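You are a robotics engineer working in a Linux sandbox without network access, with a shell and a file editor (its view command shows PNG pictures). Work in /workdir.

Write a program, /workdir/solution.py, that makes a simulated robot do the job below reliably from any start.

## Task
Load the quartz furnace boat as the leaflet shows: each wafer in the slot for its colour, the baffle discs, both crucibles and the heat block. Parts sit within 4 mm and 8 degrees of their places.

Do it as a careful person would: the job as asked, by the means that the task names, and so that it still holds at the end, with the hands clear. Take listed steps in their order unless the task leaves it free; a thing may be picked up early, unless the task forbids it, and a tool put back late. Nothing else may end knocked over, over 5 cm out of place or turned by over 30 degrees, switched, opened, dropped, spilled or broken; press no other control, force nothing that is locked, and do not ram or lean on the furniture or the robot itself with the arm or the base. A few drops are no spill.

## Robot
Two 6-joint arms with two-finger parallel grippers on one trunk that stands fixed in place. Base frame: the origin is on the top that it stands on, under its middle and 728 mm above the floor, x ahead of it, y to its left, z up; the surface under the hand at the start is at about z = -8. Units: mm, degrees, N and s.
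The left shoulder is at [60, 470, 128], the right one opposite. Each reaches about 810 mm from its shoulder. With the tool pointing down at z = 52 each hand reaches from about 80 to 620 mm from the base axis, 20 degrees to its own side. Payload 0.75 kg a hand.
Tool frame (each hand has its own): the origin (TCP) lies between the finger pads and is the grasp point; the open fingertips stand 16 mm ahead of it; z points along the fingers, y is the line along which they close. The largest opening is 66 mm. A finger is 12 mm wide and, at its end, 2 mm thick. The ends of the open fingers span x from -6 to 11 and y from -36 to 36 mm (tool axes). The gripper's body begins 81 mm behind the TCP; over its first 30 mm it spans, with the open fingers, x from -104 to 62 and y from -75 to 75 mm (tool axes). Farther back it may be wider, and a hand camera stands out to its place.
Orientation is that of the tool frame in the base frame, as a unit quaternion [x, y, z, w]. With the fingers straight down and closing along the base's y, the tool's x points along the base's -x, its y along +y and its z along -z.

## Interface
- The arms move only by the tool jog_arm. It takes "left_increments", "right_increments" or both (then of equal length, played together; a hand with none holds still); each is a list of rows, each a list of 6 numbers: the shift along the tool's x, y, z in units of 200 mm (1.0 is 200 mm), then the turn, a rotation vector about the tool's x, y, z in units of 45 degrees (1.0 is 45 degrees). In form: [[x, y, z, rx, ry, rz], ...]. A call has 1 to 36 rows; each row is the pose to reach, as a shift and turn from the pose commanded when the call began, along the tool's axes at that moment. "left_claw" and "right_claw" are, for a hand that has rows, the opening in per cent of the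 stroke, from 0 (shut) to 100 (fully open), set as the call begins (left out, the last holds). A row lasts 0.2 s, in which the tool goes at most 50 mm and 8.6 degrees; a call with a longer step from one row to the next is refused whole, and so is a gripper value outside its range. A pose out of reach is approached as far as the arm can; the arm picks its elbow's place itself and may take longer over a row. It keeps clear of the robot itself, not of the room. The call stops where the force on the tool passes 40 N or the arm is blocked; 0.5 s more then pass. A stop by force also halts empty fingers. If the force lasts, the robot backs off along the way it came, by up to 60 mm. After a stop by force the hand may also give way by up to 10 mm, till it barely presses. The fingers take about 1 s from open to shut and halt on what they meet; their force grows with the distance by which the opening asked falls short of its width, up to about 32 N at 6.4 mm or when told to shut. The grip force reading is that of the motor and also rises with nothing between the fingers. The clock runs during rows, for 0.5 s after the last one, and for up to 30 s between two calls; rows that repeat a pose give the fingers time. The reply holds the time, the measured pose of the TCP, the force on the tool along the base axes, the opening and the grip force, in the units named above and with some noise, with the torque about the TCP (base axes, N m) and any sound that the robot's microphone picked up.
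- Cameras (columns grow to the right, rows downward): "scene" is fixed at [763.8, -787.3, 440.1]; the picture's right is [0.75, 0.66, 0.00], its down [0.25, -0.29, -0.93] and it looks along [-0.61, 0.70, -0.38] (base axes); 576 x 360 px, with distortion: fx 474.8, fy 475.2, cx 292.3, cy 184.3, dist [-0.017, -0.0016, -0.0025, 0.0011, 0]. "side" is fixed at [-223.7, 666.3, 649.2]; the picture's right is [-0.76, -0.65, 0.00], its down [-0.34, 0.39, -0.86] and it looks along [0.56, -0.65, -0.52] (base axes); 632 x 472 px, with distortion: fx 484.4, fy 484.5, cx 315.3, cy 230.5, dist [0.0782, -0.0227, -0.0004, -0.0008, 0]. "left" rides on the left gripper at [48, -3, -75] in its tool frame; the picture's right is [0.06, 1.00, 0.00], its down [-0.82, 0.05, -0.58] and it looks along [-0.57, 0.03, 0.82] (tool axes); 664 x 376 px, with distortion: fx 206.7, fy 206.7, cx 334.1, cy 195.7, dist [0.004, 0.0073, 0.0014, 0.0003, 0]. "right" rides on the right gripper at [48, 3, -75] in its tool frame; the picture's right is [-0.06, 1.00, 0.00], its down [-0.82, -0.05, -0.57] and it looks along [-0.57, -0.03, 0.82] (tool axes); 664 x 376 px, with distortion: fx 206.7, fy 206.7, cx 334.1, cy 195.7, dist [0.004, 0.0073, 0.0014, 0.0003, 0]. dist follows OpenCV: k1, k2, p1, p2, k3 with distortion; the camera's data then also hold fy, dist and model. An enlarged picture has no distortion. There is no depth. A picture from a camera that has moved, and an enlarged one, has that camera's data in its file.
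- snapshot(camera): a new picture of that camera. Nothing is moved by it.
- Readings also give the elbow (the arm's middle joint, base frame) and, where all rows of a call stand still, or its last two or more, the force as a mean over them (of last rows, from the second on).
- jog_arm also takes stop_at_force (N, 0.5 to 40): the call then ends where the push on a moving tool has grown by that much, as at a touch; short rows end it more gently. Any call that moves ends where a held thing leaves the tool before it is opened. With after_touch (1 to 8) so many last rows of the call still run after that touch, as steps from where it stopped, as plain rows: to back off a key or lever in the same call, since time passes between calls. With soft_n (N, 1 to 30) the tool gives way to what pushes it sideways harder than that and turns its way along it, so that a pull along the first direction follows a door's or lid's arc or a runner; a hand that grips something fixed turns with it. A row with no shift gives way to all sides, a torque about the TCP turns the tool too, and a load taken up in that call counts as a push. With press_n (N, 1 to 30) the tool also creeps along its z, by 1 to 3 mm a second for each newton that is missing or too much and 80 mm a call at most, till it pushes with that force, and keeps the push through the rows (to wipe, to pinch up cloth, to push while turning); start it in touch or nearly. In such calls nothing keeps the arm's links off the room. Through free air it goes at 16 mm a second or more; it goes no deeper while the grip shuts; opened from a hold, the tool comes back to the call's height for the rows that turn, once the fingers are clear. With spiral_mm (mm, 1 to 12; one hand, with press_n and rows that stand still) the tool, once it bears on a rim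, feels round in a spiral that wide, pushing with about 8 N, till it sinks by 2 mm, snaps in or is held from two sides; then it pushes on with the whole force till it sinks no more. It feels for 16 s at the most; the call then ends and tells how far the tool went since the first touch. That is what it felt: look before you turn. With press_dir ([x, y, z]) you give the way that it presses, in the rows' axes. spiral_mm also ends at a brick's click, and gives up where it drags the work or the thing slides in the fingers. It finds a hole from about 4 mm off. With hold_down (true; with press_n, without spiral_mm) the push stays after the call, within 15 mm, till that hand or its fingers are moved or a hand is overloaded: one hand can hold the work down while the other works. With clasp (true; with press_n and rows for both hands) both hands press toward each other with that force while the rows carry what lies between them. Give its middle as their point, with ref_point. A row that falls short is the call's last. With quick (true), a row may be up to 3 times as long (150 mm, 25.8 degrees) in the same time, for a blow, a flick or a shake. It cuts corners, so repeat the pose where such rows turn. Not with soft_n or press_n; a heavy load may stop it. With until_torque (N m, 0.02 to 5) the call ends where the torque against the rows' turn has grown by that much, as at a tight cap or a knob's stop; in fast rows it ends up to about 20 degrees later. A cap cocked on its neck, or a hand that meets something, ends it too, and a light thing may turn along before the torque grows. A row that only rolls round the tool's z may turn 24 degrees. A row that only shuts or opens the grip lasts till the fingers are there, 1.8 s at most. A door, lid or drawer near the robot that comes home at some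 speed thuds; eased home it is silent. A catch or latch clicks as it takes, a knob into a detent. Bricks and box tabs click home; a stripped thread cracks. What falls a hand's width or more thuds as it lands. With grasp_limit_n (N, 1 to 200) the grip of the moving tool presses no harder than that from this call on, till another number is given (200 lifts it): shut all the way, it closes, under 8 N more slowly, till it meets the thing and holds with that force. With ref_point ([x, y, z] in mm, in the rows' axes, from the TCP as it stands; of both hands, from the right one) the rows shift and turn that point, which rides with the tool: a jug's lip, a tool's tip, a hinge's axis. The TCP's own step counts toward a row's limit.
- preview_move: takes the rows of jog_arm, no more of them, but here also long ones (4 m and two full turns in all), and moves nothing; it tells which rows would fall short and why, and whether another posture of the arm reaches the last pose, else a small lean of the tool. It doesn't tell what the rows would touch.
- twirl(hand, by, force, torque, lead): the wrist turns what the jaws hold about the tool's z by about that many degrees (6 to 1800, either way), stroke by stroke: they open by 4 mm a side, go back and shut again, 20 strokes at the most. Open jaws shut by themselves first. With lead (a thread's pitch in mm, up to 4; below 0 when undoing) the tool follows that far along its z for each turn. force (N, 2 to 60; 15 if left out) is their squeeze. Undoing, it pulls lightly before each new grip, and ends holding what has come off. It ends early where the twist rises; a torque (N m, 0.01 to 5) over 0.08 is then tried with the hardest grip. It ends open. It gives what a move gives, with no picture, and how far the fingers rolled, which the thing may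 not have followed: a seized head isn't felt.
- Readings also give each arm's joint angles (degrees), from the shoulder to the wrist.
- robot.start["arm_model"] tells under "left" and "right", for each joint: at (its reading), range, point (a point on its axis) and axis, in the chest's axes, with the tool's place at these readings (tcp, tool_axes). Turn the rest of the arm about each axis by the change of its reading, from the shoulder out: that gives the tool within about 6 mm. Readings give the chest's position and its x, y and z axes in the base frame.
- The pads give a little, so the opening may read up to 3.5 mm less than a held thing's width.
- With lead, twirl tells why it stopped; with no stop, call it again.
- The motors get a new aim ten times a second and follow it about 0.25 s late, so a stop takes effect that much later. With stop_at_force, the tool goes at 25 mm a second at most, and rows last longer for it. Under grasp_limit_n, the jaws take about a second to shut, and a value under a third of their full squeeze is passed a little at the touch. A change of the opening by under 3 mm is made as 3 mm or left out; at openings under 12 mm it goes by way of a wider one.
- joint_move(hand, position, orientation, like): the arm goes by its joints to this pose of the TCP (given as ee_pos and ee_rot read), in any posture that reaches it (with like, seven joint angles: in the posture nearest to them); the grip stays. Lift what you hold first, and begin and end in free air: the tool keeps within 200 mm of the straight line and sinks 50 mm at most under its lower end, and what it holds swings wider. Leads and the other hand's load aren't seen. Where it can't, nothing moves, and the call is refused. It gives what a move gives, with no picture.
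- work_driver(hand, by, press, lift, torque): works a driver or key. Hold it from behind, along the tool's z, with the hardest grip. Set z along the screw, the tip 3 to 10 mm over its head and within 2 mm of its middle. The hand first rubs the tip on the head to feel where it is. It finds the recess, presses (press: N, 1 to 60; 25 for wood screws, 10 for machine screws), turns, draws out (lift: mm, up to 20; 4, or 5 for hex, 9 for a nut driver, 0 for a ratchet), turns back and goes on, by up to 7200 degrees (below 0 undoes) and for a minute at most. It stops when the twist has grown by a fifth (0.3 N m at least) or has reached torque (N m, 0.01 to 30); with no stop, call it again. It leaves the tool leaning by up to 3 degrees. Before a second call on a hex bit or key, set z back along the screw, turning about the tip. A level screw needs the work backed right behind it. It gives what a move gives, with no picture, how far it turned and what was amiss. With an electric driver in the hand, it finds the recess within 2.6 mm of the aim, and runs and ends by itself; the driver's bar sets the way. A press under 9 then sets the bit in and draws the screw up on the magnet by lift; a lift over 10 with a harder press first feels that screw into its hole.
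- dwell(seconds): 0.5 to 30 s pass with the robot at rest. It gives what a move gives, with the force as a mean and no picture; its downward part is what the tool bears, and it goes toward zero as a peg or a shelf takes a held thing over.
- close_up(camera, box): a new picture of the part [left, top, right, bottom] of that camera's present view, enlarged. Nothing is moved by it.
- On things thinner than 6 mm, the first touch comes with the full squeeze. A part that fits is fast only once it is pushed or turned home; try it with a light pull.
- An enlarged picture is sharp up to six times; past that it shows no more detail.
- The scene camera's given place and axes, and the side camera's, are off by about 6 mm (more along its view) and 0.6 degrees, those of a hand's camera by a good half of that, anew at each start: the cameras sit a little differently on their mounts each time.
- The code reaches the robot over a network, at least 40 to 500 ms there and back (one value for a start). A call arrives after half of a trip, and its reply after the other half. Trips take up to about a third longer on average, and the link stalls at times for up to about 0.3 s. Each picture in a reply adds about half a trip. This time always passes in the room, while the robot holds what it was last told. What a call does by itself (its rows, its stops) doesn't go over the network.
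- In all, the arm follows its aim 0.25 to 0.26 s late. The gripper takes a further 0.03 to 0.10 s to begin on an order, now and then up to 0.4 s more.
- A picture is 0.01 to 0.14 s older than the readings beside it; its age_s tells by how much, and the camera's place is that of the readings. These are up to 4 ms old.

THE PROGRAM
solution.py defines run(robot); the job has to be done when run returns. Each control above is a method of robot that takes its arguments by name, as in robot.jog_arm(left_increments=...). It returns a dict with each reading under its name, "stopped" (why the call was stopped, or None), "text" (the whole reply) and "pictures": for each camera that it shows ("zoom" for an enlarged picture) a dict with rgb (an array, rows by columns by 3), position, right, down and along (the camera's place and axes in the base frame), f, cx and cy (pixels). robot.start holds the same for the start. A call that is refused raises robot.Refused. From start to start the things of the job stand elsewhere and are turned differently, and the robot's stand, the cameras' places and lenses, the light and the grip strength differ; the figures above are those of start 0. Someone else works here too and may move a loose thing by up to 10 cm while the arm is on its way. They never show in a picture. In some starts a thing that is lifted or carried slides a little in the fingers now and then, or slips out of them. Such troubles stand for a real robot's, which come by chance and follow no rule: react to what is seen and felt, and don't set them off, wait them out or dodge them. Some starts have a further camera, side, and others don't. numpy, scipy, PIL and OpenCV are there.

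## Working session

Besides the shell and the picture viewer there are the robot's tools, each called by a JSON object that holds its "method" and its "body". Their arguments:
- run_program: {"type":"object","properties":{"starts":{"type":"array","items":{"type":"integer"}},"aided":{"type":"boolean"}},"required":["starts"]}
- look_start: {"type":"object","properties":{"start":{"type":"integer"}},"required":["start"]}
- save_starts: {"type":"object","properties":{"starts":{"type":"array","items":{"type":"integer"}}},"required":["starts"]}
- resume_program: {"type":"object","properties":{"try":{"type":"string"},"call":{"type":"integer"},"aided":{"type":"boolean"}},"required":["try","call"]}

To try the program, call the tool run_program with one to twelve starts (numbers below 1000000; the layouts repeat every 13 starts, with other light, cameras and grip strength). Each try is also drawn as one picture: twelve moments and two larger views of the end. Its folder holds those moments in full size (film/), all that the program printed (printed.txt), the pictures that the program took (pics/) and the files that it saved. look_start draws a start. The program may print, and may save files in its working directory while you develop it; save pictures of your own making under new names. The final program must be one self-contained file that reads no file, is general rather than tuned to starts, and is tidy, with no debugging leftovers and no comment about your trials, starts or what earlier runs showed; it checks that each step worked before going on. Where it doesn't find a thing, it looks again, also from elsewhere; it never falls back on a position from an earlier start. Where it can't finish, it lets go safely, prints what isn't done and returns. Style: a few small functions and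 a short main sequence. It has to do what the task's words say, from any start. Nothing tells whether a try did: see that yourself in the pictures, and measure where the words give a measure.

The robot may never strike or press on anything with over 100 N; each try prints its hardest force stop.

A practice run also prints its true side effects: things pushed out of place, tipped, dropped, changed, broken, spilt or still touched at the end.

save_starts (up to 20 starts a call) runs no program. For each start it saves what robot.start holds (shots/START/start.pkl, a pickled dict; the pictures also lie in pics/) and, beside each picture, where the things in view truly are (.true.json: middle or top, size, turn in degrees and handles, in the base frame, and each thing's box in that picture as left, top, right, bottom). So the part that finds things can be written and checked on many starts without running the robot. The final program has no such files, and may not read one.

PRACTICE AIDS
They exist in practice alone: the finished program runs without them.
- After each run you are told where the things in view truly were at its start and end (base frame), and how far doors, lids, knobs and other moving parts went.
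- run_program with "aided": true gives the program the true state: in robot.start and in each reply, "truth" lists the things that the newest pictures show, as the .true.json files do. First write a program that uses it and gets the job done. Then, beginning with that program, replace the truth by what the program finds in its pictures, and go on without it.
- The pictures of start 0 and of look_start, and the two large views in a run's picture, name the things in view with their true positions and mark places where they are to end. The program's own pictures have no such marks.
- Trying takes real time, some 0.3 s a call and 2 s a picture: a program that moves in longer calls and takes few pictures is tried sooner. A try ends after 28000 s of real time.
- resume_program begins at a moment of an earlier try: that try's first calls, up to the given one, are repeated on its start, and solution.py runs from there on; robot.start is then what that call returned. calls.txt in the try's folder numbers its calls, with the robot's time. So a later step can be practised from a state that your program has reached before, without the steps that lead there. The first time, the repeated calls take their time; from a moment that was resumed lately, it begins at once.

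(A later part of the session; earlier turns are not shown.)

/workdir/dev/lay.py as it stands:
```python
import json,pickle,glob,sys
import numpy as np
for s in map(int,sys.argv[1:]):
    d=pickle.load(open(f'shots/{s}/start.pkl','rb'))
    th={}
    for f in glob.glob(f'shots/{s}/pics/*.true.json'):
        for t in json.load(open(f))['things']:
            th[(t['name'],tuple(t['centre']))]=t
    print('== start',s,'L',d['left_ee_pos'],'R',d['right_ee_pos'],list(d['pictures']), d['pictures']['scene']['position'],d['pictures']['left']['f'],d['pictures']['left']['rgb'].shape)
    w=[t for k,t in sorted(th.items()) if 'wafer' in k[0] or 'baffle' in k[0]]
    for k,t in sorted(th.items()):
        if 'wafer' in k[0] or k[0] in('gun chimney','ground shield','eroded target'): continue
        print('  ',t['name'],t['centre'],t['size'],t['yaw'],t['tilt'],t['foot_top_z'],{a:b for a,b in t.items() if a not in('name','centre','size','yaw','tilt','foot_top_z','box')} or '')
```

```bash
cd /workdir && cat src/c_arm.py && cat dev/hooks.py dev/t1.py dev/build.sh dev/lib.py dev/show.py dev/mont.py
```

```text
# ---------------------------------------------------------------- where things truly are

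class Estimate:
    """A Kalman filter over the boat's place (x, y, z, yaw) and the errors in each arm's readings.

    An arm's errors are a nudge of the hand (6), an offset of each joint (6) and the sag of shoulder and elbow.
    """
    ERRORS = {"left": slice(4, 18), "right": slice(18, 32)}
    PLAY = np.array([0.12, 0.12, 0.12, 0.25, 0.25, 0.4])

    def __init__(self):
        arm = [2.5, 2.5, 2.5, 3.0, 3.0, 3.0] + [0.4] * 6 + [0.5, 0.5]
        self.state = np.zeros(32)
        self.covariance = np.diag(np.square([30.0, 30.0, 10.0, 5.0] + arm + arm))

    def boat(self, state=None):
        """The boat's frame in the base frame."""
        state = self.state if state is None else state
        return pose(state[:3], turn("z", state[3]))

    def hand(self, side, q, state=None):
        """The hand's true pose when its joints read q."""
        errors = (self.state if state is None else state)[self.ERRORS[side]]
        upper, fore = np.sin(np.radians([q[1] + 11, q[1] + q[2]]))
        sag = np.r_[0, errors[12] * (upper + fore) / 2, errors[13] * fore, 0, 0, 0]
        return inv(self.boat(state)) @ tool_from_joints(side, q + errors[6:12] + sag) @ FINGERTIP @ nudge(errors[:6])

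    def joints(self, side, hand):
        """The joint readings at which the hand has this pose."""
        tool = self.boat() @ hand
        for _ in range(2):
            q = joints_from_tool(side, tool @ inv(FINGERTIP))
            tool = tool_from_joints(side, q) @ FINGERTIP @ inv(self.hand(side, q)) @ hand
        return joints_from_tool(side, tool @ inv(FINGERTIP))

    def predict(self, side, q, mount):
        """The camera's pose, its slopes by the state, and its covariance."""
        camera = self.hand(side, q) @ mount
        slopes = np.array([step_between(camera, self.hand(side, q + step[32:], self.state + step[:32]) @ mount)
                           for step in 0.01 * np.eye(38)]).T / 0.01
        slopes, play = slopes[:, :32], slopes[:, 32:] * self.PLAY
        noise = play @ play.T + np.diag([0.25] * 3 + [0.02] * 3)
        return camera, slopes, slopes @ self.covariance @ slopes.T + noise

    def update(self, prediction, seen, left):
        camera, slopes, spread = prediction
        gain = self.covariance @ slopes.T @ inv(spread)
        self.state = self.state + gain @ step_between(camera, seen)
        self.covariance = self.covariance - gain @ (spread - left) @ gain.T


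# ---------------------------------------------------------------- an arm

WIDE, NEAR = [0, 0, 664, 376], [133, 0, 535, 228]


class Arm:
    def __init__(self, robot, side, estimate, parts):
        self.robot, self.side, self.estimate, self.parts = robot, side, estimate, parts
        self.take_reading(robot.start)
        self.commanded = self.q
        self.given_mount = inv(tool_from_joints(side, self.q)) @ camera_pose(robot.start["pictures"][side])
        self.mount = inv(FINGERTIP) @ self.given_mount
        self.correction = np.eye(4)
        self.held = None

    def take_reading(self, reply):
        rotation = Rotation.from_quat(reply[self.side + "_ee_rot"]).as_matrix()
        self.q = joints_from_tool(self.side, pose(reply[self.side + "_ee_pos"], rotation))
        self.opening = reply[self.side + "_opening"]

    @property
    def hand(self):
        return self.estimate.hand(self.side, self.q) @ self.correction

    def jog(self, commands, opening=None):
        """Play joint commands, one row each."""
        start = tool_from_joints(self.side, self.commanded)
        rows = [step_between(start, tool_from_joints(self.side, q)) / np.repeat([200, 45], 3) for q in commands]
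        order = {self.side + "_increments": np.array(rows).tolist()}
        if opening is not None:
            order[self.side + "_claw"] = float(np.clip(100 * opening / STROKE, 0, 100))
        reply = self.robot.jog_arm(**order)
        self.take_reading(reply)
        self.commanded = self.q if reply["stopped"] else commands[-1]
        if reply["stopped"]:
            raise Trouble(f"the {self.side} arm {reply['stopped']}")

    def follow(self, path):
        """Lead the hand through the poses, commanding each joint ahead by what its friction holds it back."""
        commands, last, lag = [], self.q, self.q - self.commanded
        for hand in path:
            q = self.estimate.joints(self.side, hand @ inv(self.correction))
            low = np.array([-0.12, 0.15 + 0.01 * q[1], -0.1, -0.15, -0.2, -0.2])
            high = low + [0.24, 1.6, 0.9, 0.3, 0.4, 0.4]
            slack = np.maximum(np.maximum(low - lag, lag - high) - 0.05 * abs(q - last), 0)
            lag = np.clip(lag - 8 * (q - last), low - slack, high + slack)
            commands.append(q - lag)
            last = q
        commands.append(commands[-1])
        for first in range(0, len(commands), 36):
            self.jog(commands[first:first + 36])

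    def angles(self, hand):
        """A pose's yaw, pitch and roll, the yaw counted within half a turn of the arm's own heading."""
        angles = Rotation.from_matrix(hand[:3, :3] @ DOWN).as_euler("ZYX", degrees=True)
        x, y, _ = hand[:3, 3] - moved(inv(self.estimate.boat()), SHOULDER[self.side])
        heading = np.degrees(np.arctan2(y, x))
        return np.r_[heading + (angles[0] - heading + 180) % 360 - 180, angles[1:]]

    def go(self, *goals, pace=25.0):
        """Move in straight, eased lines through the goals, at no more than pace mm a row."""
        path = []
        for a, b in itertools.pairwise((self.hand, *goals)):
            start, change = self.angles(a), self.angles(b) - self.angles(a)
            count = int(1.5 * max(norm(b[:3, 3] - a[:3, 3]) / pace, norm(change) / 6)) + 1
            for share in np.arange(1, count + 1) / count:
                share = share * share * (3 - 2 * share)
                path.append(pose(a[:3, 3] + share * (b - a)[:3, 3], turn("ZYX", start + share * change) @ DOWN))
        self.follow(path)

    def is_at(self, goal, within):
        miss = step_between(self.hand, goal)
        return norm(miss / [2, 1, 3, 1.5, 3, 1.5]) < within

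    def settle(self, goal, within=0.6):
        for _ in range(4):
            if self.is_at(goal, within):
                return
            self.go(goal, pace=6)

    def grip(self, opening):
        self.jog([self.commanded], opening)

    def view(self, box=NEAR):
        picture = self.robot.close_up(camera=self.side, box=box)["pictures"]["zoom"]
        self.q = joints_from_tool(self.side, camera_pose(picture) @ inv(self.given_mount))
        return View(np.float32(picture["rgb"]), picture["f"], np.array([picture["cx"], picture["cy"]]),
                    self.hand @ self.mount)

    def calibrate(self):
        """Find how the camera sits on the hand from the outline of the fingers, open and nearly shut."""
        spread = np.diag([4.5 ** 2] * 3 + [0.35 ** 2] * 3)
        for opening in (STROKE, 14.0):
            self.grip(opening)
            view = self.view([190, 90, 478, 253])
            view.camera = self.mount
            spread, fit = match_edges(view, lambda v: (e := finger_edges(self.opening))[v.inside(v.pixels(e[:, :3]))], spread)
            if fit < 0.6:
                raise Trouble(f"the {self.side} camera does not show the fingers")
            self.mount, spread = view.camera, spread + np.diag([0.01] * 3 + [0.0] * 3)

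    def unhidden(self, view, points):
        """Which points show in the view, past the fingers, the fixed solids and the parts."""
        cover = np.zeros(view.rgb.shape[:2], np.float32)
        for side in (-1, 1):
            outline = finger_outline(self.opening, side)
            outline = np.vstack([outline, outline[[0, -1]] * 2 - outline[[1, -2]]])
            cv2.fillConvexPoly(cover, cv2.convexHull(np.int32(view.pixels(outline, self.mount))), 1)
        pixels = view.pixels(points)
        shown = view.inside(pixels) & (sample(cv2.dilate(cover, np.ones((7, 7))), pixels) == 0)
        shown[shown] = in_sight(points[shown], view.eye, BOXES, [part.at for part in self.parts if part.at is not None])
        return shown

    def edges_in(self, view):
        edges = np.vstack([EDGES] + [rim_edges(part.at, part.width, view.eye) for part in self.parts
                                     if part.at is not None and abs(moved(inv(part.at), view.eye)[1]) > 14])
        edges = edges[((view.eye - edges[:, :3]) * edges[:, 7:]).sum(1) <= 0]
        return edges[self.unhidden(view, edges[:, :3])]

    def locate(self, box=NEAR):
        """Take a picture and correct the hand's pose by it."""
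        view = self.view(box)
        prediction = view.camera, _, spread = self.estimate.predict(self.side, self.q, self.mount)
        left, fit = match_edges(view, self.edges_in, spread)
        if fit < 0.45:
            raise Trouble(f"the {self.side} camera does not show the boat or a rack where expected")
        self.accept(prediction, view, left)
        return view

    def accept(self, prediction, view, left):
        self.estimate.update(prediction, view.camera, left)
        self.correction = inv(self.estimate.hand(self.side, self.q)) @ view.camera @ inv(self.mount)

    def find_boat(self, first):
        """Locate the hand by the row of colour marks, wherever it lies in the picture; None if it is not there."""
        view = self.view(WIDE)
        marks = find_marks(view)
        if marks is None:
            return None
        pixels = view.pixels(np.c_[marks, MARKS[:, 2]])
        if first:
            x, y = marks[-1] - marks[0]
            yaw = np.degrees(np.arctan2(-x, y))
            self.estimate.state[[0, 1, 3]] = *(marks.mean(0) - (turn("z", yaw) @ MARKS.mean(0))[:2]), yaw
        prediction = view.camera, _, spread = self.estimate.predict(self.side, self.q, self.mount)
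        spread = adjust_camera(view, np.repeat(MARKS, 2, 0), np.repeat(pixels, 2, 0),
                               np.tile(np.eye(2), (len(MARKS), 1)), view.camera, spread, 50)
        left, fit = match_edges(view, self.edges_in, spread)
        if fit < 0.45:
            return None
        self.accept(prediction, view, left)
        return view

    def aim(self, goal, within=0.7):
        """Bring the hand to the goal as its camera sees it."""
        for _ in range(4):
            self.settle(goal)
            view = self.locate()
            if self.is_at(goal, within):
                break
        return view


def camera_pose(picture):
    axes = np.c_[picture["right"], picture["down"], picture["along"]]
    return pose(picture["position"], Rotation.from_matrix(axes).as_matrix())



# ---- dev hooks
import pickle, copy, time, traceback
np.set_printoptions(precision=2, suppress=True, linewidth=200)
LOG = []; OUT = open('dev.txt', 'w'); NOW = [0, 0]
def say(*a): print('[%d %.0fs]' % tuple(NOW), *a, file=OUT, flush=True)
class Spy:
    def __init__(s, r): s.r = r; s.start = r.start; s.Refused = r.Refused; s.truth = r.start.get('truth')
    def __getattr__(s, n):
        def call(**k):
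            rep = getattr(s.r, n)(**k); NOW[0] += 1; NOW[1] = rep.get('time_s', NOW[1]); s.last = rep
            s.truth = rep.get('truth', s.truth)
            odd = [l for l in rep['text'].split('\n') if n != 'close_up' and not l.startswith(('time_s', 'left', 'right', 'chest'))]
            if odd: say('REPLY', odd)
            return rep
        return call
_match = match_edges
def match_edges(view, edges_in, spread):
    guess = view.camera; t = time.process_time()
    left, fit = _match(view, edges_in, spread)
    arm = getattr(edges_in, '__self__', None)
    d = step_between(guess, view.camera)
    LOG.append(dict(kind='match', call=NOW[0], png=cv2.imencode('.png', np.uint8(view.rgb))[1], f=view.focal, c=view.centre, guess=guess, spread=spread, camera=view.camera, left=left, fit=fit, edges=np.float32(edges_in(view)),
                    arm=arm and dict(side=arm.side, q=arm.q, mount=arm.mount, opening=arm.opening, white=getattr(arm, 'white', None), held=arm.held and dict(vars(arm.held)), parts=[dict(vars(p)) for p in arm.parts])))
    dh = step_between(guess @ inv(arm.mount), view.camera @ inv(arm.mount)) if arm else d
    say('match#%d' % (len(LOG) - 1), 'fit %.2f n %d' % (fit, len(LOG[-1]['edges'])), 'innov', dh, 'maha %.1f' % np.sqrt(d @ inv(spread) @ d), 'hand', (view.camera @ inv(arm.mount))[:3, 3] if arm else '', 'cpu %.1f' % (time.process_time() - t))
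    return left, fit
def peek(robot, est, point, size=110, cams=('scene', 'side')):
    for cam in cams:
        p = robot.start['pictures'].get(cam)
        if p is None: continue
        l = moved(inv(camera_pose(p)) @ est.boat(), point); u = l[:2] / l[2] * p['f'] + [p['cx'], p['cy']]; r = size / 2 / l[2] * p['f']
        try: robot.close_up(camera=cam, box=[int(u[0] - r), int(u[1] - r), int(u[0] + r), int(u[1] + r)])
        except robot.Refused: pass
_run = run
def run(robot):
    try: _run(Spy(robot))
    except Exception: say(traceback.format_exc()); print(traceback.format_exc()[-600:])
    finally: pickle.dump(LOG, open('log.pkl', 'wb'))
@dataclass(eq=False)
class Part:
    at: np.ndarray
    width: float
def run(robot):
    est = Estimate()
    parts = [Part(pose((x + d, y, RACK_SEAT_Z), turn('z', 90)), 3.0 if d == 0 else 1.0) for x, y in RACKS for d in RACK_X]
    L, R = Arm(robot, 'left', est, parts), Arm(robot, 'right', est, parts)
    L.go(hand_pose((300, 400, 200))); R.go(hand_pose((290, -150, 170)))
    R.calibrate(); R.find_boat(True); say('state', est.state)
    R.go(hand_pose((0, -100, 110), 45)); R.locate(); 
    R.go(hand_pose((-15, -250, 120), 90)); R.locate(WIDE); say('state', est.state)
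    def err(tag, g): say(tag, step_between(g, R.hand), 'open', R.opening, 'lag', R.q - R.commanded)
    for i, j, tilt in ((3, 2, 0), (9, 5, 55), (2, 0, 0), (1, 3, 25)):
        p = parts[i]
        G = hand_pose(p.at[:3, 3], 90, tilt) @ pose((0, 0, -11)); H = G @ pose((0, 0, -22))
        A = G @ pose((0, 0, -50)); A[2, 3] = 120
        R.grip(14); R.go(A, H); err('hover', H); R.aim(H); err('aimed', H)
        R.go(G, pace=6); err('down', G); R.aim(G); err('aimed', G)
        R.grip(0); err('shut', G); p.at = None; R.locate(); peek(robot, est, G[:3, 3])
        R.go(raised(G, 32), pace=6); err('lifted', raised(G, 32)); R.locate(); err('seen', raised(G, 32))
        B = hand_pose((0, SLOT_Y[j], BOAT_SEAT_Z + 11))
        R.go(A, raised(B, 68), raised(B, 25)); err('hover', raised(B, 25)); R.aim(raised(B, 25)); err('aimed', raised(B, 25))
        R.view([234, 70, 434, 200]); peek(robot, est, raised(B, 10)[:3, 3])
        R.go(raised(B, 1), pace=5); err('in', B); R.locate(); err('seen', B)
        R.grip(p.width + 7); err('open', B); R.locate()
        R.go(raised(B, 25), pace=6); err('up', raised(B, 25)); p.at = pose((0, SLOT_Y[j], BOAT_SEAT_Z)); R.locate()
        R.go(raised(B, 68))
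    say('state', est.state)
#!/bin/bash
cd /workdir; cat src/*.py "$@" > solution.py; python3 -m py_compile solution.py
import glob,pickle,sys
exec(''.join(open(f).read() for f in sorted(glob.glob('/workdir/src/*.py'))))
np.set_printoptions(precision=2,suppress=True,linewidth=200)
def rundir(r): return sorted(glob.glob(f'/workdir/runs/*{r}'))[-1]
def loadlog(r): return pickle.load(open(rundir(r)+'/log.pkl','rb'))
def mkview(e,key='camera'): return View(np.float32(cv2.imdecode(e['png'],1)),e['f'],e['c'],e[key])
def overlay(v,edges,label=''):
    im=np.uint8(v.rgb[:,:,::-1]).copy()
    if len(edges):
      off=edge_offsets(v,edges,3)
      for u,o in zip(v.pixels(edges[:,:3]),off): cv2.circle(im,tuple(int(x*16) for x in u),16,(0,255,0) if abs(o)<1 else (0,0,255),-1,cv2.LINE_AA,4)
    cv2.putText(im,label,(3,370),0,.55,(0,255,255),1); return im
def sheet(ims,cols,out='/workdir/dev/a.png',k=1):
    ims=[cv2.resize(i,None,fx=k,fy=k,interpolation=cv2.INTER_AREA) for i in ims]
    h=max(i.shape[0] for i in ims);w=max(i.shape[1] for i in ims)
    ims=[np.pad(i,((0,h-i.shape[0]),(0,w-i.shape[1]),(0,0))) for i in ims]
    while len(ims)%cols: ims.append(ims[0]*0)
    cv2.imwrite(out,np.vstack([np.hstack(ims[i:i+cols]) for i in range(0,len(ims),cols)]))
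exec(open('/workdir/dev/lib.py').read())
L=loadlog(sys.argv[1]); ids=list(map(int,sys.argv[2:]))
sheet([overlay(mkview(L[i]),np.float64(L[i]['edges']),'#%d %.2f'%(i,L[i]['fit'])) for i in ids],2 if len(ids)<5 else 3,k=1 if len(ids)<5 else .8)
import sys,cv2,numpy as np
out,cols,w=sys.argv[1],int(sys.argv[2]),int(sys.argv[3])
ims=[cv2.imread(f) for f in sys.argv[4:]]
ims=[cv2.resize(i,(w,int(i.shape[0]*w/i.shape[1])),interpolation=cv2.INTER_CUBIC if w>i.shape[1] else cv2.INTER_AREA) for i in ims]
for i,f in zip(ims,sys.argv[4:]): cv2.putText(i,f.split('/')[-1][:-4],(3,14),0,0.5,(0,0,255),1)
h=max(i.shape[0] for i in ims)
ims=[np.pad(i,((0,h-i.shape[0]),(0,0),(0,0))) for i in ims]
while len(ims)%cols: ims.append(np.zeros_like(ims[0]))
cv2.imwrite(out,np.vstack([np.hstack(ims[i:i+cols]) for i in range(0,len(ims),cols)]))
```

```bash
cd /workdir && sed -i 's/arm = \[2.5, 2.5, 2.5, 3.0, 3.0, 3.0\] + \[0.4\] \* 6 + \[0.5, 0.5\]/arm = [2.5, 2.5, 2.5, 0.6, 0.6, 0.6] + [2.0, 1.2, 1.5, 3.0, 2.5, 2.5] + [0.5, 0.5]/' src/c_arm.py && dev/build.sh dev/t1.py dev/hooks.py && ls runs shots | head -50 && python3 dev/lay.py 0
```

```text
runs:
002_start1
003_start4
004_start4
006_start0
007_start0
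008_start0
008_start11
008_start2
008_start7
009_start0
009_start11

shots:
0
1
10
11
12
13
130004
1304
14
15
17
2
24
26
3
30
4
5
6
7
8
9
== start 0 L [395.9, 471.0, 261.3] R [328.9, -494.4, 265.6] ['scene', 'right', 'left', 'side'] [ 763.8 -787.3  440.1] 206.7 (376, 664, 3)
   baffle disc [280.0, 158.0, 27.0] [3.0, 51.0, 51.0] 2.0 0 [2.0, 53.0] 
   baffle disc [304.0, -452.0, 27.0] [3.0, 51.0, 51.0] 2.0 0 [2.0, 53.0] 
   heat block [214.0, -302.0, 15.0] [30.0, 47.0, 47.0] 83.0 0 [-8.0, 39.0] 
   oxide crucible [85.0, 117.0, 3.0] [44.0, 26.0, 22.0] -79.0 0 [-8.0, 14.0] 
   sulfur crucible [426.0, -138.0, 3.0] [44.0, 26.0, 22.0] 95.0 0 [-8.0, 14.0] 
```

View /workdir/start0/pics/000_scene.png

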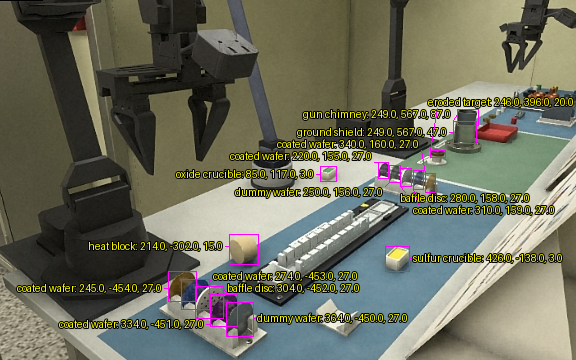

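{"method": "run_program", "body": {"starts": [0,11], "aided": true}}

```text
start 0: the program ran to its end; ended at 285 s after 181 calls; force stops 0; side effects: none; picture: runs/010_start0/film.png
truly, at the start (base frame, mm): coated wafer middle [220.0, 155.0, 27.0], turned 2.0 degrees; dummy wafer middle [250.0, 156.0, 27.0], turned 2.0 degrees; baffle disc middle [280.0, 158.0, 27.0], turned 2.0 degrees; coated wafer middle [310.0, 159.0, 27.0], turned 2.0 degrees; coated wafer middle [340.0, 160.0, 27.0], turned 2.0 degrees; coated wafer middle [245.0, -454.0, 27.0], turned 2.0 degrees; coated wafer middle [274.0, -453.0, 27.0], turned 2.0 degrees; baffle disc middle [304.0, -452.0, 27.0], turned 2.0 degrees; coated wafer middle [334.0, -451.0, 27.0], turned 2.0 degrees; dummy wafer middle [364.0, -450.0, 27.0], turned 2.0 degrees; sulfur crucible middle [426.0, -138.0, 3.0], turned 95.0 degrees; oxide crucible middle [85.0, 117.0, 3.0], turned -79.0 degrees; heat block middle [214.0, -302.0, 15.0], turned 83.0 degrees; gun chimney middle [249.0, 567.0, 87.0], turned -88.0 degrees; ground shield middle [249.0, 567.0, 47.0], turned -88.0 degrees; eroded target middle [246.0, 396.0, 20.0], turned -88.0 degrees
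truly, at the end (base frame, mm): coated wafer middle [220.0, 155.0, 27.0], turned 2.0 degrees; dummy wafer middle [250.0, 156.0, 27.0], turned 2.0 degrees; baffle disc middle [280.0, 158.0, 27.0], turned 2.0 degrees; coated wafer middle [310.0, 159.0, 27.0], turned 2.0 degrees; coated wafer middle [308.0, -173.0, 33.0], turned -88.0 degrees; coated wafer middle [245.0, -454.0, 27.0], turned 2.0 degrees; coated wafer middle [310.0, -217.0, 33.0], turned -88.0 degrees; baffle disc middle [313.0, -282.0, 33.0], turned -88.0 degrees; coated wafer middle [311.0, -239.0, 33.0], turned -88.0 degrees; dummy wafer middle [364.0, -450.0, 27.0], turned 2.0 degrees; sulfur crucible middle [426.0, -138.0, 3.0], turned 95.0 degrees; oxide crucible middle [85.0, 117.0, 3.0], turned -79.0 degrees; heat block middle [214.0, -302.0, 15.0], turned 83.0 degrees; quartz boat middle [307.0, -147.0, 15.0], turned -88.0 degrees; eroded target middle [246.0, 396.0, 20.0], turned -88.0 degrees; gun chimney middle [249.0, 567.0, 87.0], turned -88.0 degrees

start 11: the program ran to its end; ended at 225 s after 206 calls; force stops 0; side effects: none; picture: runs/010_start11/film.png
truly, at the start (base frame, mm): coated wafer middle [240.0, 210.0, 25.0], turned 2.0 degrees; dummy wafer middle [270.0, 211.0, 25.0], turned 2.0 degrees; baffle disc middle [300.0, 213.0, 25.0], turned 2.0 degrees; coated wafer middle [330.0, 214.0, 25.0], turned 2.0 degrees; coated wafer middle [360.0, 215.0, 25.0], turned 2.0 degrees; coated wafer middle [266.0, -399.0, 25.0], turned 2.0 degrees; coated wafer middle [296.0, -398.0, 25.0], turned 2.0 degrees; baffle disc middle [326.0, -397.0, 25.0], turned 2.0 degrees; coated wafer middle [356.0, -395.0, 25.0], turned 2.0 degrees; dummy wafer middle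 [386.0, -394.0, 25.0], turned 2.0 degrees; sulfur crucible middle [447.0, -159.0, 1.0], turned -47.0 degrees; oxide crucible middle [181.0, -240.0, 1.0], turned 125.0 degrees; heat block middle [433.0, -73.0, 13.0], turned 169.0 degrees; quartz boat middle [328.0, -91.0, 13.0], turned -88.0 degrees; furnace boat leaflet middle [624.0, -82.0, 123.0], turned -80.0 degrees
truly, at the end (base frame, mm): coated wafer middle [240.0, 210.0, 25.0], turned 2.0 degrees; dummy wafer middle [270.0, 211.0, 25.0], turned 2.0 degrees; baffle disc middle [300.0, 213.0, 25.0], turned 2.0 degrees; coated wafer middle [330.0, 214.0, 25.0], turned 2.0 degrees; coated wafer middle [329.0, -117.0, 31.0], turned -88.0 degrees; coated wafer middle [266.0, -399.0, 25.0], turned 2.0 degrees; coated wafer middle [331.0, -160.0, 31.0], turned -88.0 degrees; baffle disc middle [334.0, -227.0, 31.0], turned -87.0 degrees; coated wafer middle [332.0, -183.0, 31.0], turned -88.0 degrees; dummy wafer middle [386.0, -394.0, 25.0], turned 2.0 degrees; sulfur crucible middle [447.0, -159.0, 1.0], turned -47.0 degrees; oxide crucible middle [181.0, -240.0, 1.0], turned 125.0 degrees; heat block middle [433.0, -73.0, 13.0], turned 169.0 degrees; quartz boat middle [328.0, -91.0, 13.0], turned -88.0 degrees; eroded target middle [265.0, 451.0, 18.0], turned -88.0 degrees; gun chimney middle [268.0, 622.0, 85.0], turned -88.0 degrees
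```

```bash
cd /workdir && cut -c1-190 runs/010_start0/dev.txt | head -120; ls runs/010_start0/pics | head -100 | tr '\n' ' '
```

```text
[4 9s] match#0 fit 1.00 n 153 innov [-0.05 -6.15  1.33 -0.14 -0.12 -0.12] maha 1.5 hand  cpu 0.2
[6 12s] match#1 fit 1.00 n 156 innov [-0.26 -0.02  0.04 -0.02  0.11  0.01] maha 0.9 hand  cpu 0.1
[7 12s] match#2 fit 0.88 n 1134 innov [ 6.74  0.47 -1.65  0.12 -2.33  0.02] maha 1.2 hand [-15.05   0.87 179.73] cpu 0.2
[7 12s] state [ 313.39 -152.8    -2.2     1.92    0.      0.      0.      0.      0.      0.      0.      0.      0.      0.      0.      0.      0.      0.      0.09    0.04   -0.14    0.06
    0.37   -0.25   -0.27   -2.46   -0.05    0.11   -0.03   -0.03]
[9 17s] match#3 fit 0.94 n 473 innov [ 1.9  -2.36 -0.73  0.01 -0.    0.13] maha 1.1 hand [   0.85 -100.87  114.34] cpu 0.3
[11 22s] match#4 fit 0.80 n 924 innov [-1.19 -0.69 -0.49 -0.09  0.2   0.01] maha 1.0 hand [ -13.32 -248.21  125.37] cpu 0.2
[11 22s] state [ 314.7  -153.13   -7.89    1.49    0.      0.      0.      0.      0.      0.      0.      0.      0.      0.      0.      0.      0.      0.      1.7    -0.48   -0.51   -0.0
    0.07    0.17    0.16   -2.57   -0.93    0.33    0.07    0.01]
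[13 27s] hover [ 0.58 -3.16 -4.69  0.55  0.04 -0.16] open 14.3 lag [ 0.02 -0.24 -0.8  -0.12  0.67 -0.26]
[15 28s] match#5 fit 0.76 n 258 innov [ 0.53 -0.5  -1.11 -0.16  0.26  0.05] maha 1.5 hand [  15.01 -306.3    69.1 ] cpu 0.2
[20 35s] match#6 fit 0.78 n 259 innov [ 0.52 -0.07 -0.91 -0.1   0.12  0.03] maha 1.2 hand [  14.61 -305.05   67.97] cpu 0.1
[20 35s] aimed [ 0.05  0.39  0.33 -0.26 -0.05 -0.09] open 14.3 lag [-0.17  0.09 -0.53 -0.09  0.38  0.07]
[21 38s] down [-0.1  -0.88 -3.08  0.38  0.05 -0.05] open 14.3 lag [-0.1  -0.39 -0.59  0.07  0.48 -0.14]
[23 39s] match#7 fit 0.72 n 198 innov [ 0.73 -0.58 -0.31  0.2   0.05  0.17] maha 0.9 hand [  14.84 -305.27   46.36] cpu 0.1
[23 39s] aimed [ 0.27  0.16 -0.06  0.28 -0.1   0.1 ] open 14.3 lag [ 0.08 -0.56 -0.44 -0.05  0.48  0.06]
[24 41s] shut [0.49 0.11 0.62 0.3  0.01 0.07] open 0.0 lag [ 0.12 -0.47 -0.38 -0.19  0.32  0.16]
[25 41s] match#8 fit 0.68 n 198 innov [ 0.52 -0.42 -0.14  0.12  0.01  0.13] maha 0.6 hand [  14.76 -305.29   45.86] cpu 0.1
[28 46s] lifted [ 0.58 -2.39 -4.58  1.02  0.09  0.36] open 0.0 lag [-0.16  0.94  0.57 -0.01 -0.25  0.21]
[29 46s] match#9 fit 0.79 n 292 innov [-0.08 -0.16 -0.47 -0.03  0.01 -0.02] maha 0.6 hand [  17.05 -304.83   83.18] cpu 0.2
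[29 46s] seen [-0.17 -2.05 -4.88  0.77  0.01  0.28] open 0.0 lag [-0.16  1.    0.52  0.1  -0.14  0.19]
[30 54s] hover [-2.51  0.17 -3.07  0.01 -0.57 -0.04] open 0.0 lag [-0.13 -0.02 -0.5  -0.5   0.37 -0.06]
[32 56s] match#10 fit 0.98 n 414 innov [-0.68 -0.45  0.89 -0.24  0.15  0.06] maha 1.6 hand [  0.4  -92.03  75.75] cpu 0.3
[32 56s] aimed [-0.4  -0.03  1.55 -0.39 -0.17  0.17] open 0.0 lag [-0.03 -0.2  -0.17 -0.56 -0.1   0.44]
[36 61s] in [-2.71 -0.15 -4.13  0.05 -0.5   0.08] open 0.0 lag [-0.21 -0.3  -0.51 -0.27  0.48  0.01]
[37 61s] match#11 fit 0.99 n 340 innov [-0.4   0.15  0.73  0.04  0.02  0.12] maha 0.9 hand [  2.74 -92.24  56.46] cpu 0.2
[37 61s] seen [-2.74 -0.24 -4.16  0.28 -0.57  0.14] open 0.0 lag [-0.19 -0.34 -0.47 -0.33  0.51  0.05]
[38 64s] open [-2.92  0.01 -3.98  0.22 -0.55  0.15] open 8.0 lag [-0.21 -0.29 -0.5  -0.27  0.46  0.01]
[39 64s] match#12 fit 0.98 n 332 innov [-0.19  0.11  0.65  0.02  0.03  0.1 ] maha 0.8 hand [  2.75 -92.24  56.41] cpu 0.2
[40 67s] up [-2.49  0.75 -3.07 -0.05 -0.83 -0.03] open 8.0 lag [ 0.11  1.49  0.52 -0.85 -0.39  0.57]
[41 67s] match#13 fit 0.98 n 426 innov [ 0.04 -0.01  0.82 -0.08  0.09  0.01] maha 1.0 hand [  2.29 -91.52  80.35] cpu 0.3
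[44 79s] hover [-3.77 -2.47 -3.24  0.46  0.22 -0.93] open 13.9 lag [-0.18  0.13  0.48 -1.76  0.14  0.97]
[49 85s] match#14 fit 0.68 n 176 innov [-3.61 -8.38  0.06  0.69 -0.48 -0.83] maha 2.3 hand [ 55.02 279.99  59.25] cpu 0.2
[54 92s] match#15 fit 0.67 n 193 innov [-0.88 -1.46 -0.61  0.04 -0.1  -0.28] maha 1.1 hand [ 47.07 277.01  54.5 ] cpu 0.1
[59 98s] match#16 fit 0.69 n 192 innov [-0.33 -0.57 -0.29 -0.02 -0.03 -0.15] maha 0.6 hand [ 46.46 277.06  54.24] cpu 0.1
[62 101s] match#17 fit 0.67 n 195 innov [-0.23 -0.73 -0.13  0.   -0.01 -0.16] maha 0.7 hand [ 45.72 277.68  54.07] cpu 0.1
[62 101s] aimed [ 0.29 -0.72 -0.15  0.11  0.09  0.44] open 13.9 lag [-0.15  0.44  0.85 -0.86 -0.29  0.4 ]
[63 105s] down [-4.33 -2.96 -3.36  0.37  0.13 -0.32] open 13.9 lag [-0.26  0.24  0.29 -1.45  0.35  1.08]
[68 111s] match#18 fit 0.63 n 149 innov [-0.52  0.04  0.09  0.01 -0.05 -0.04] maha 0.4 hand [ 46.71 295.39  41.86] cpu 0.1
[73 117s] match#19 fit 0.65 n 144 innov [-0.63  0.15  0.44  0.06 -0.03 -0.04] maha 0.8 hand [ 45.92 296.26  40.99] cpu 0.1
[76 120s] match#20 fit 0.66 n 148 innov [-0.46  0.31  0.16  0.02 -0.04 -0.11] maha 0.5 hand [ 45.45 295.44  41.96] cpu 0.1
[76 120s] aimed [ 0.03 -0.45 -0.65 -0.12  0.05 -0.38] open 13.9 lag [ 0.02  2.71  0.08 -0.78 -0.22 -0.3 ]
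[77 123s] shut [ 0.04  0.62 -0.82 -0.24  0.26  0.28] open 0.0 lag [ 0.09  2.62  0.09 -1.29 -0.1   0.88]
[78 123s] match#21 fit 0.70 n 153 innov [-0.74  0.28  0.47  0.04 -0.04 -0.15] maha 0.9 hand [ 44.41 295.61  41.86] cpu 0.1
[81 128s] lifted [ 3.3  -0.12  1.39  0.16  0.67 -0.49] open 0.0 lag [-0.03  2.7   0.75 -0.56 -0.34  0.22]
[82 128s] match#22 fit 0.67 n 159 innov [ 0.18 -0.08 -0.3   0.07 -0.1  -0.04] maha 0.9 hand [ 45.52 293.97  69.94] cpu 0.1
[82 128s] seen [ 4.17 -0.52  0.45  0.11  0.55 -0.37] open 0.0 lag [-0.08  2.69  0.79 -0.36 -0.25  0.02]
[83 137s] hover [-0.95 -1.35 -3.9  -0.18 -0.61  0.29] open 0.0 lag [ 0.06 -0.45  0.1  -0.48  0.16  0.17]
[87 141s] match#23 fit 0.95 n 559 innov [ 0.22 -0.58  0.67  0.1   0.02  0.04] maha 0.7 hand [ -0.65 -26.58  76.68] cpu 0.2
[89 143s] match#24 fit 0.95 n 557 innov [ 0.25 -0.22  0.41  0.09  0.04  0.06] maha 0.5 hand [ -0.19 -26.21  76.04] cpu 0.2
[89 143s] aimed [ 0.19 -0.21  1.26  0.09  0.04  0.37] open 0.0 lag [ 0.2   1.66 -0.08 -0.71  0.02  0.56]
[93 148s] in [-1.5   0.67 -5.58 -0.32 -0.45  0.11] open 0.0 lag [ 0.17 -0.22 -0.36 -0.83  0.42  0.68]
[94 148s] match#25 fit 0.94 n 445 innov [ 0.14 -0.55  0.68  0.11  0.07  0.09] maha 0.7 hand [  1.78 -25.59  57.75] cpu 0.3
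[94 148s] seen [-1.78  0.41 -5.45 -0.26 -0.51  0.18] open 0.0 lag [ 0.2  -0.22 -0.39 -0.93  0.41  0.8 ]
[95 151s] open [-1.15 -0.16 -3.59 -0.3  -0.41  0.24] open 8.0 lag [ 0.16 -0.17 -0.06 -0.82  0.07  0.77]
[96 151s] match#26 fit 0.95 n 434 innov [ 0.15 -0.47  0.57  0.09  0.06  0.07] maha 0.6 hand [  1.25 -26.13  56.04] cpu 0.3
[97 154s] up [-1.74  1.62 -2.1  -0.12 -0.13 -0.28] open 8.0 lag [-0.13  1.99  0.17 -0.93  0.12  0.52]
[98 154s] match#27 fit 0.95 n 515 innov [ 0.36 -0.21  0.42  0.09  0.05  0.04] maha 0.5 hand [  1.57 -24.28  79.69] cpu 0.2
[101 165s] hover [-0.09 -0.61 -4.57  0.69 -0.14 -0.1 ] open 13.9 lag [ 0.03 -0.89 -0.24 -0.01  0.55 -0.06]
[105 169s] match#28 fit 0.80 n 248 innov [ 0.15 -0.32 -0.94  0.18  0.04  0.03] maha 1.1 hand [ -15.26 -304.92   70.17] cpu 0.1
[105 169s] aimed [-0.08  0.26 -1.87 -0.18 -0.12  0.05] open 13.9 lag [-0.24  1.01 -0.28  0.13  0.6  -0.34]
[106 172s] down [ 0.33 -1.7  -3.92  0.81  0.19  0.  ] open 13.9 lag [-0.14 -0.72 -0.28 -0.12  0.41 -0.07]
[111 178s] match#29 fit 0.69 n 210 innov [ 0.26 -0.19 -0.93  0.13 -0.05  0.07] maha 1.2 hand [ -14.57 -304.99   50.25] cpu 0.1
[113 180s] match#30 fit 0.69 n 202 innov [ 0.24 -0.12 -0.67  0.11 -0.04  0.11] maha 0.9 hand [ -14.66 -305.66   46.27] cpu 0.1
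[113 180s] aimed [ 0.66 -0.34  0.03  0.07 -0.07  0.09] open 13.9 lag [-0.34 -0.7  -0.29  0.25  0.48 -0.43]
[114 182s] shut [ 0.82 -0.29  0.31  0.2   0.01  0.06] open 1.9 lag [-0.3  -0.76 -0.16  0.14  0.28 -0.35]
[115 182s] match#31 fit 0.69 n 211 innov [ 0.22 -0.12 -0.64  0.12 -0.04  0.1 ] maha 0.9 hand [ -14.72 -305.67   46.11] cpu 0.1
[118 187s] lifted [ 0.48 -1.85 -4.95  0.94  0.13  0.06] open 1.9 lag [-0.31  0.77  0.53  0.06 -0.02 -0.25]
[119 187s] match#32 fit 0.82 n 261 innov [-0.17 -0.54 -0.69  0.18 -0.02  0.01] maha 0.8 hand [ -13.07 -305.01   83.55] cpu 0.1
[119 187s] seen [ 0.01 -1.93 -5.25  0.95  0.05  0.02] open 1.9 lag [-0.37  0.72  0.53  0.17  0.08 -0.31]
[120 195s] hover [-1.03  0.64 -4.06 -0.11 -0.55  0.09] open 1.9 lag [ 0.01 -0.37 -0.37 -0.37  0.46  0.14]
[122 197s] match#33 fit 0.88 n 422 innov [ 0.14  0.44  1.01 -0.12  0.04  0.01] maha 1.2 hand [  -0.53 -135.58   75.2 ] cpu 0.3
[127 203s] match#34 fit 0.88 n 431 innov [ 0.23  0.21  0.84 -0.09  0.05  0.02] maha 1.0 hand [   0.15 -136.78   78.58] cpu 0.2
[132 210s] match#35 fit 0.86 n 391 innov [ 0.18  0.45  0.98 -0.09  0.09  0.04] maha 1.2 hand [   1.08 -135.96   78.22] cpu 0.2
[132 210s] aimed [-1.08  0.04 -0.92  0.11 -0.25  0.03] open 1.9 lag [ 0.12 -0.03 -0.23 -0.9   0.25  0.65]
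[136 215s] in [-1.28  0.88 -3.54 -0.15 -0.51 -0.19] open 1.9 lag [ 0.23 -0.24 -0.26 -1.07  0.19  0.66]
[137 215s] match#36 fit 0.89 n 314 innov [ 0.13  0.21  0.78 -0.09  0.08  0.1 ] maha 1.0 hand [   1.27 -135.83   55.95] cpu 0.2
[137 215s] seen [-1.27  0.17 -3.65 -0.11 -0.51 -0.12] open 1.9 lag [ 0.19 -0.28 -0.21 -1.12  0.19  0.65]
[138 217s] open [-0.76  1.23 -3.75 -0.49 -0.28 -0.35] open 9.7 lag [ 0.1  -0.27 -0.24 -0.59  0.2   0.04]
[139 217s] match#37 fit 0.90 n 307 innov [ 0.17 -0.11  0.75 -0.07  0.08  0.08] maha 0.9 hand [   0.91 -135.16   55.94] cpu 0.2
[140 220s] up [-3.17  0.53 -3.31 -0.16 -1.25  0.14] open 9.7 lag [ 0.02  1.2   0.76 -0.49 -0.72  0.39]
[141 220s] match#38 fit 0.87 n 397 innov [ 0.46  0.19  0.92 -0.06  0.07  0.02] maha 1.1 hand [   2.94 -135.41   80.69] cpu 0.2
[144 231s] hover [-0.73 -3.39 -3.67  0.64  0.09 -0.44] open 13.8 lag [-0.16 -0.28 -0.68  0.02  0.45 -0.  ]
[146 233s] match#39 fit 0.85 n 302 innov [-1.55 -1.72 -0.87  0.57  0.03  0.03] maha 2.6 hand [ -42.74 -317.61   67.69] cpu 0.2
[151 240s] match#40 fit 0.79 n 287 innov [-1.38 -1.63 -1.05  0.56 -0.02 -0.  ] maha 2.4 hand [ -45.19 -319.71   66.31] cpu 0.2
[151 240s] aimed [ 0.23  0.19 -1.32  0.23  0.06 -0.15] open 13.8 lag [-0.02 -0.24 -0.43  0.07  0.29 -0.36]
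[152 243s] down [-1.04 -1.13 -2.01  0.55  0.06 -0.55] open 13.8 lag [-0.15 -0.67 -0.32  0.03  0.24 -0.24]
[154 244s] match#41 fit 0.76 n 189 innov [-0.53 -1.53 -1.57  0.43  0.15  0.01] maha 2.3 hand [ -45.2  -310.13   45.27] cpu 0.1
[154 244s] aimed [ 0.43  0.2  -0.2  -0.19  0.05 -0.18] open 13.8 lag [-0.15 -0.53 -0.33  0.2   0.32 -0.46]
[155 246s] shut [ 0.43  0.07  0.24 -0.11  0.22 -0.27] open 0.0 lag [ 0.01 -0.58 -0.23  0.17  0.06 -0.41]
[156 246s] match#42 fit 0.77 n 185 innov [-0.41 -0.87 -1.58  0.22  0.08 -0.05] maha 2.0 hand [ -45.65 -310.23   45.12] cpu 0.1
[159 251s] lifted [-0.75 -3.85 -4.3   0.88  0.48 -0.82] open 0.0 lag [ 0.02  1.03  0.22  0.09 -0.21 -0.46]
[160 251s] match#43 fit 0.86 n 281 innov [-0.94 -1.58 -0.91  0.35  0.08 -0.09] maha 1.9 hand [ -40.36 -309.9    81.25] cpu 0.2
[160 251s] seen [-1.45 -4.64 -3.71  0.94  0.44 -0.79] open 0.0 lag [ 0.05  1.1   0.17  0.1  -0.14 -0.38]
[161 260s] hover [-1.17  0.39 -3.34  0.05 -0.8   0.05] open 0.0 lag [ 0.14 -0.24 -0.21 -0.8   0.21  0.44]
[166 265s] match#44 fit 0.94 n 545 innov [0.42 0.01 0.56 0.1  0.01 0.01] maha 0.8 hand [ -1.13 -67.37  77.89] cpu 0.2
[171 271s] match#45 fit 0.93 n 536 innov [ 0.31 -0.22  0.62  0.09  0.01  0.03] maha 0.7 hand [ -0.17 -70.56  77.19] cpu 0.2
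[171 271s] aimed [ 0.17 -0.56  0.11  0.35 -0.24 -0.01] open 0.0 lag [ 0.37 -0.35  0.3  -0.79 -0.15  0.76]
[175 277s] in [-1.33  0.12 -1.49 -0.14 -0.13  0.12] open 0.0 lag [ 0.22 -0.23 -0.22 -0.75  0.12  0.71]
[176 277s] match#46 fit 0.92 n 419 innov [ 0.26 -0.43  0.83  0.16  0.12  0.1 ] maha 0.9 hand [  1.44 -69.96  53.94] cpu 0.3
[176 277s] seen [-1.44  0.04 -1.64 -0.04 -0.1   0.14] open 0.0 lag [ 0.27 -0.27 -0.25 -0.83  0.15  0.76]
[177 279s] open [-1.24 -0.02 -0.06  0.05  0.09  0.18] open 8.0 lag [ 0.24 -0.02 -0.25 -0.75  0.1   0.73]
[178 279s] match#47 fit 0.92 n 405 innov [ 0.23 -0.29  0.42  0.17  0.06  0.09] maha 0.7 hand [  1.22 -70.13  52.82] cpu 0.2
[179 282s] up [-0.51  1.59 -2.68 -0.41 -0.23 -0.21] open 8.0 lag [-0.07  1.54  0.59 -0.65 -0.17  0.48]
[180 282s] match#48 fit 0.94 n 553 innov [ 0.39 -0.05  0.46  0.08 -0.03  0.01] maha 0.8 hand [  0.5  -68.27  80.12] cpu 0.2
[181 285s] state [ 319.76 -155.61  -10.03    0.98   -0.     -0.     -0.     -0.     -0.     -0.     -0.     -0.     -0.     -0.     -0.     -0.     -0.     -0.      0.92   -0.91    1.01   -0
   -0.74    0.24   -0.86   -2.61   -1.04    0.11    0.33    0.89]
000_left.json 000_left.png 000_right.json 000_right.png 000_scene.json 000_scene.png 000_side.json 000_side.png 005_zoom.json 005_zoom.png 007_zoom.json 007_zoom.png 008_zoom.json 008_zoom.png 011_zoom.json 011_zoom.png 014_zoom.json 014_zoom.png 019_zoom.json 019_zoom.png 025_zoom.json 025_zoom.png 028_zoom.json 028_zoom.png 031_zoom.json 031_zoom.png 032_zoom.json 032_zoom.png 033_zoom.json 033_zoom.png 036_zoom.json 036_zoom.png 040_zoom.json 040_zoom.png 041_zoom.json 041_zoom.png 042_zoom.json 042_zoom.png 043_zoom.json 043_zoom.png 046_zoom.json 046_zoom.png 048_zoom.json 048_zoom.png 051_zoom.json 051_zoom.png 061_zoom.json 061_zoom.png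 067_zoom.json 067_zoom.png 073_zoom.json 073_zoom.png 076_zoom.json 076_zoom.png 084_zoom.json 084_zoom.png 090_zoom.json 090_zoom.png 094_zoom.json 094_zoom.png 096_zoom.json 096_zoom.png 097_zoom.json 097_zoom.png 098_zoom.json 098_zoom.png 101_zoom.json 101_zoom.png 107_zoom.json 107_zoom.png 109_zoom.json 109_zoom.png 110_zoom.json 110_zoom.png 112_zoom.json 112_zoom.png 113_zoom.json 113_zoom.png 115_zoom.json 115_zoom.png 117_zoom.json 117_zoom.png 120_zoom.json 120_zoom.png 128_zoom.json 128_zoom.png 135_zoom.json 135_zoom.png 137_zoom.json 137_zoom.png 139_zoom.json 139_zoom.png 140_zoom.json 140_zoom.png 142_zoom.json 142_zoom.png 144_zoom.json 144_zoom.png 148_zoom.json 148_zoom.png 
```

```bash
cd /workdir && python3 dev/show.py 010_start0 6 8 10 11
```

```text
(no output)
```

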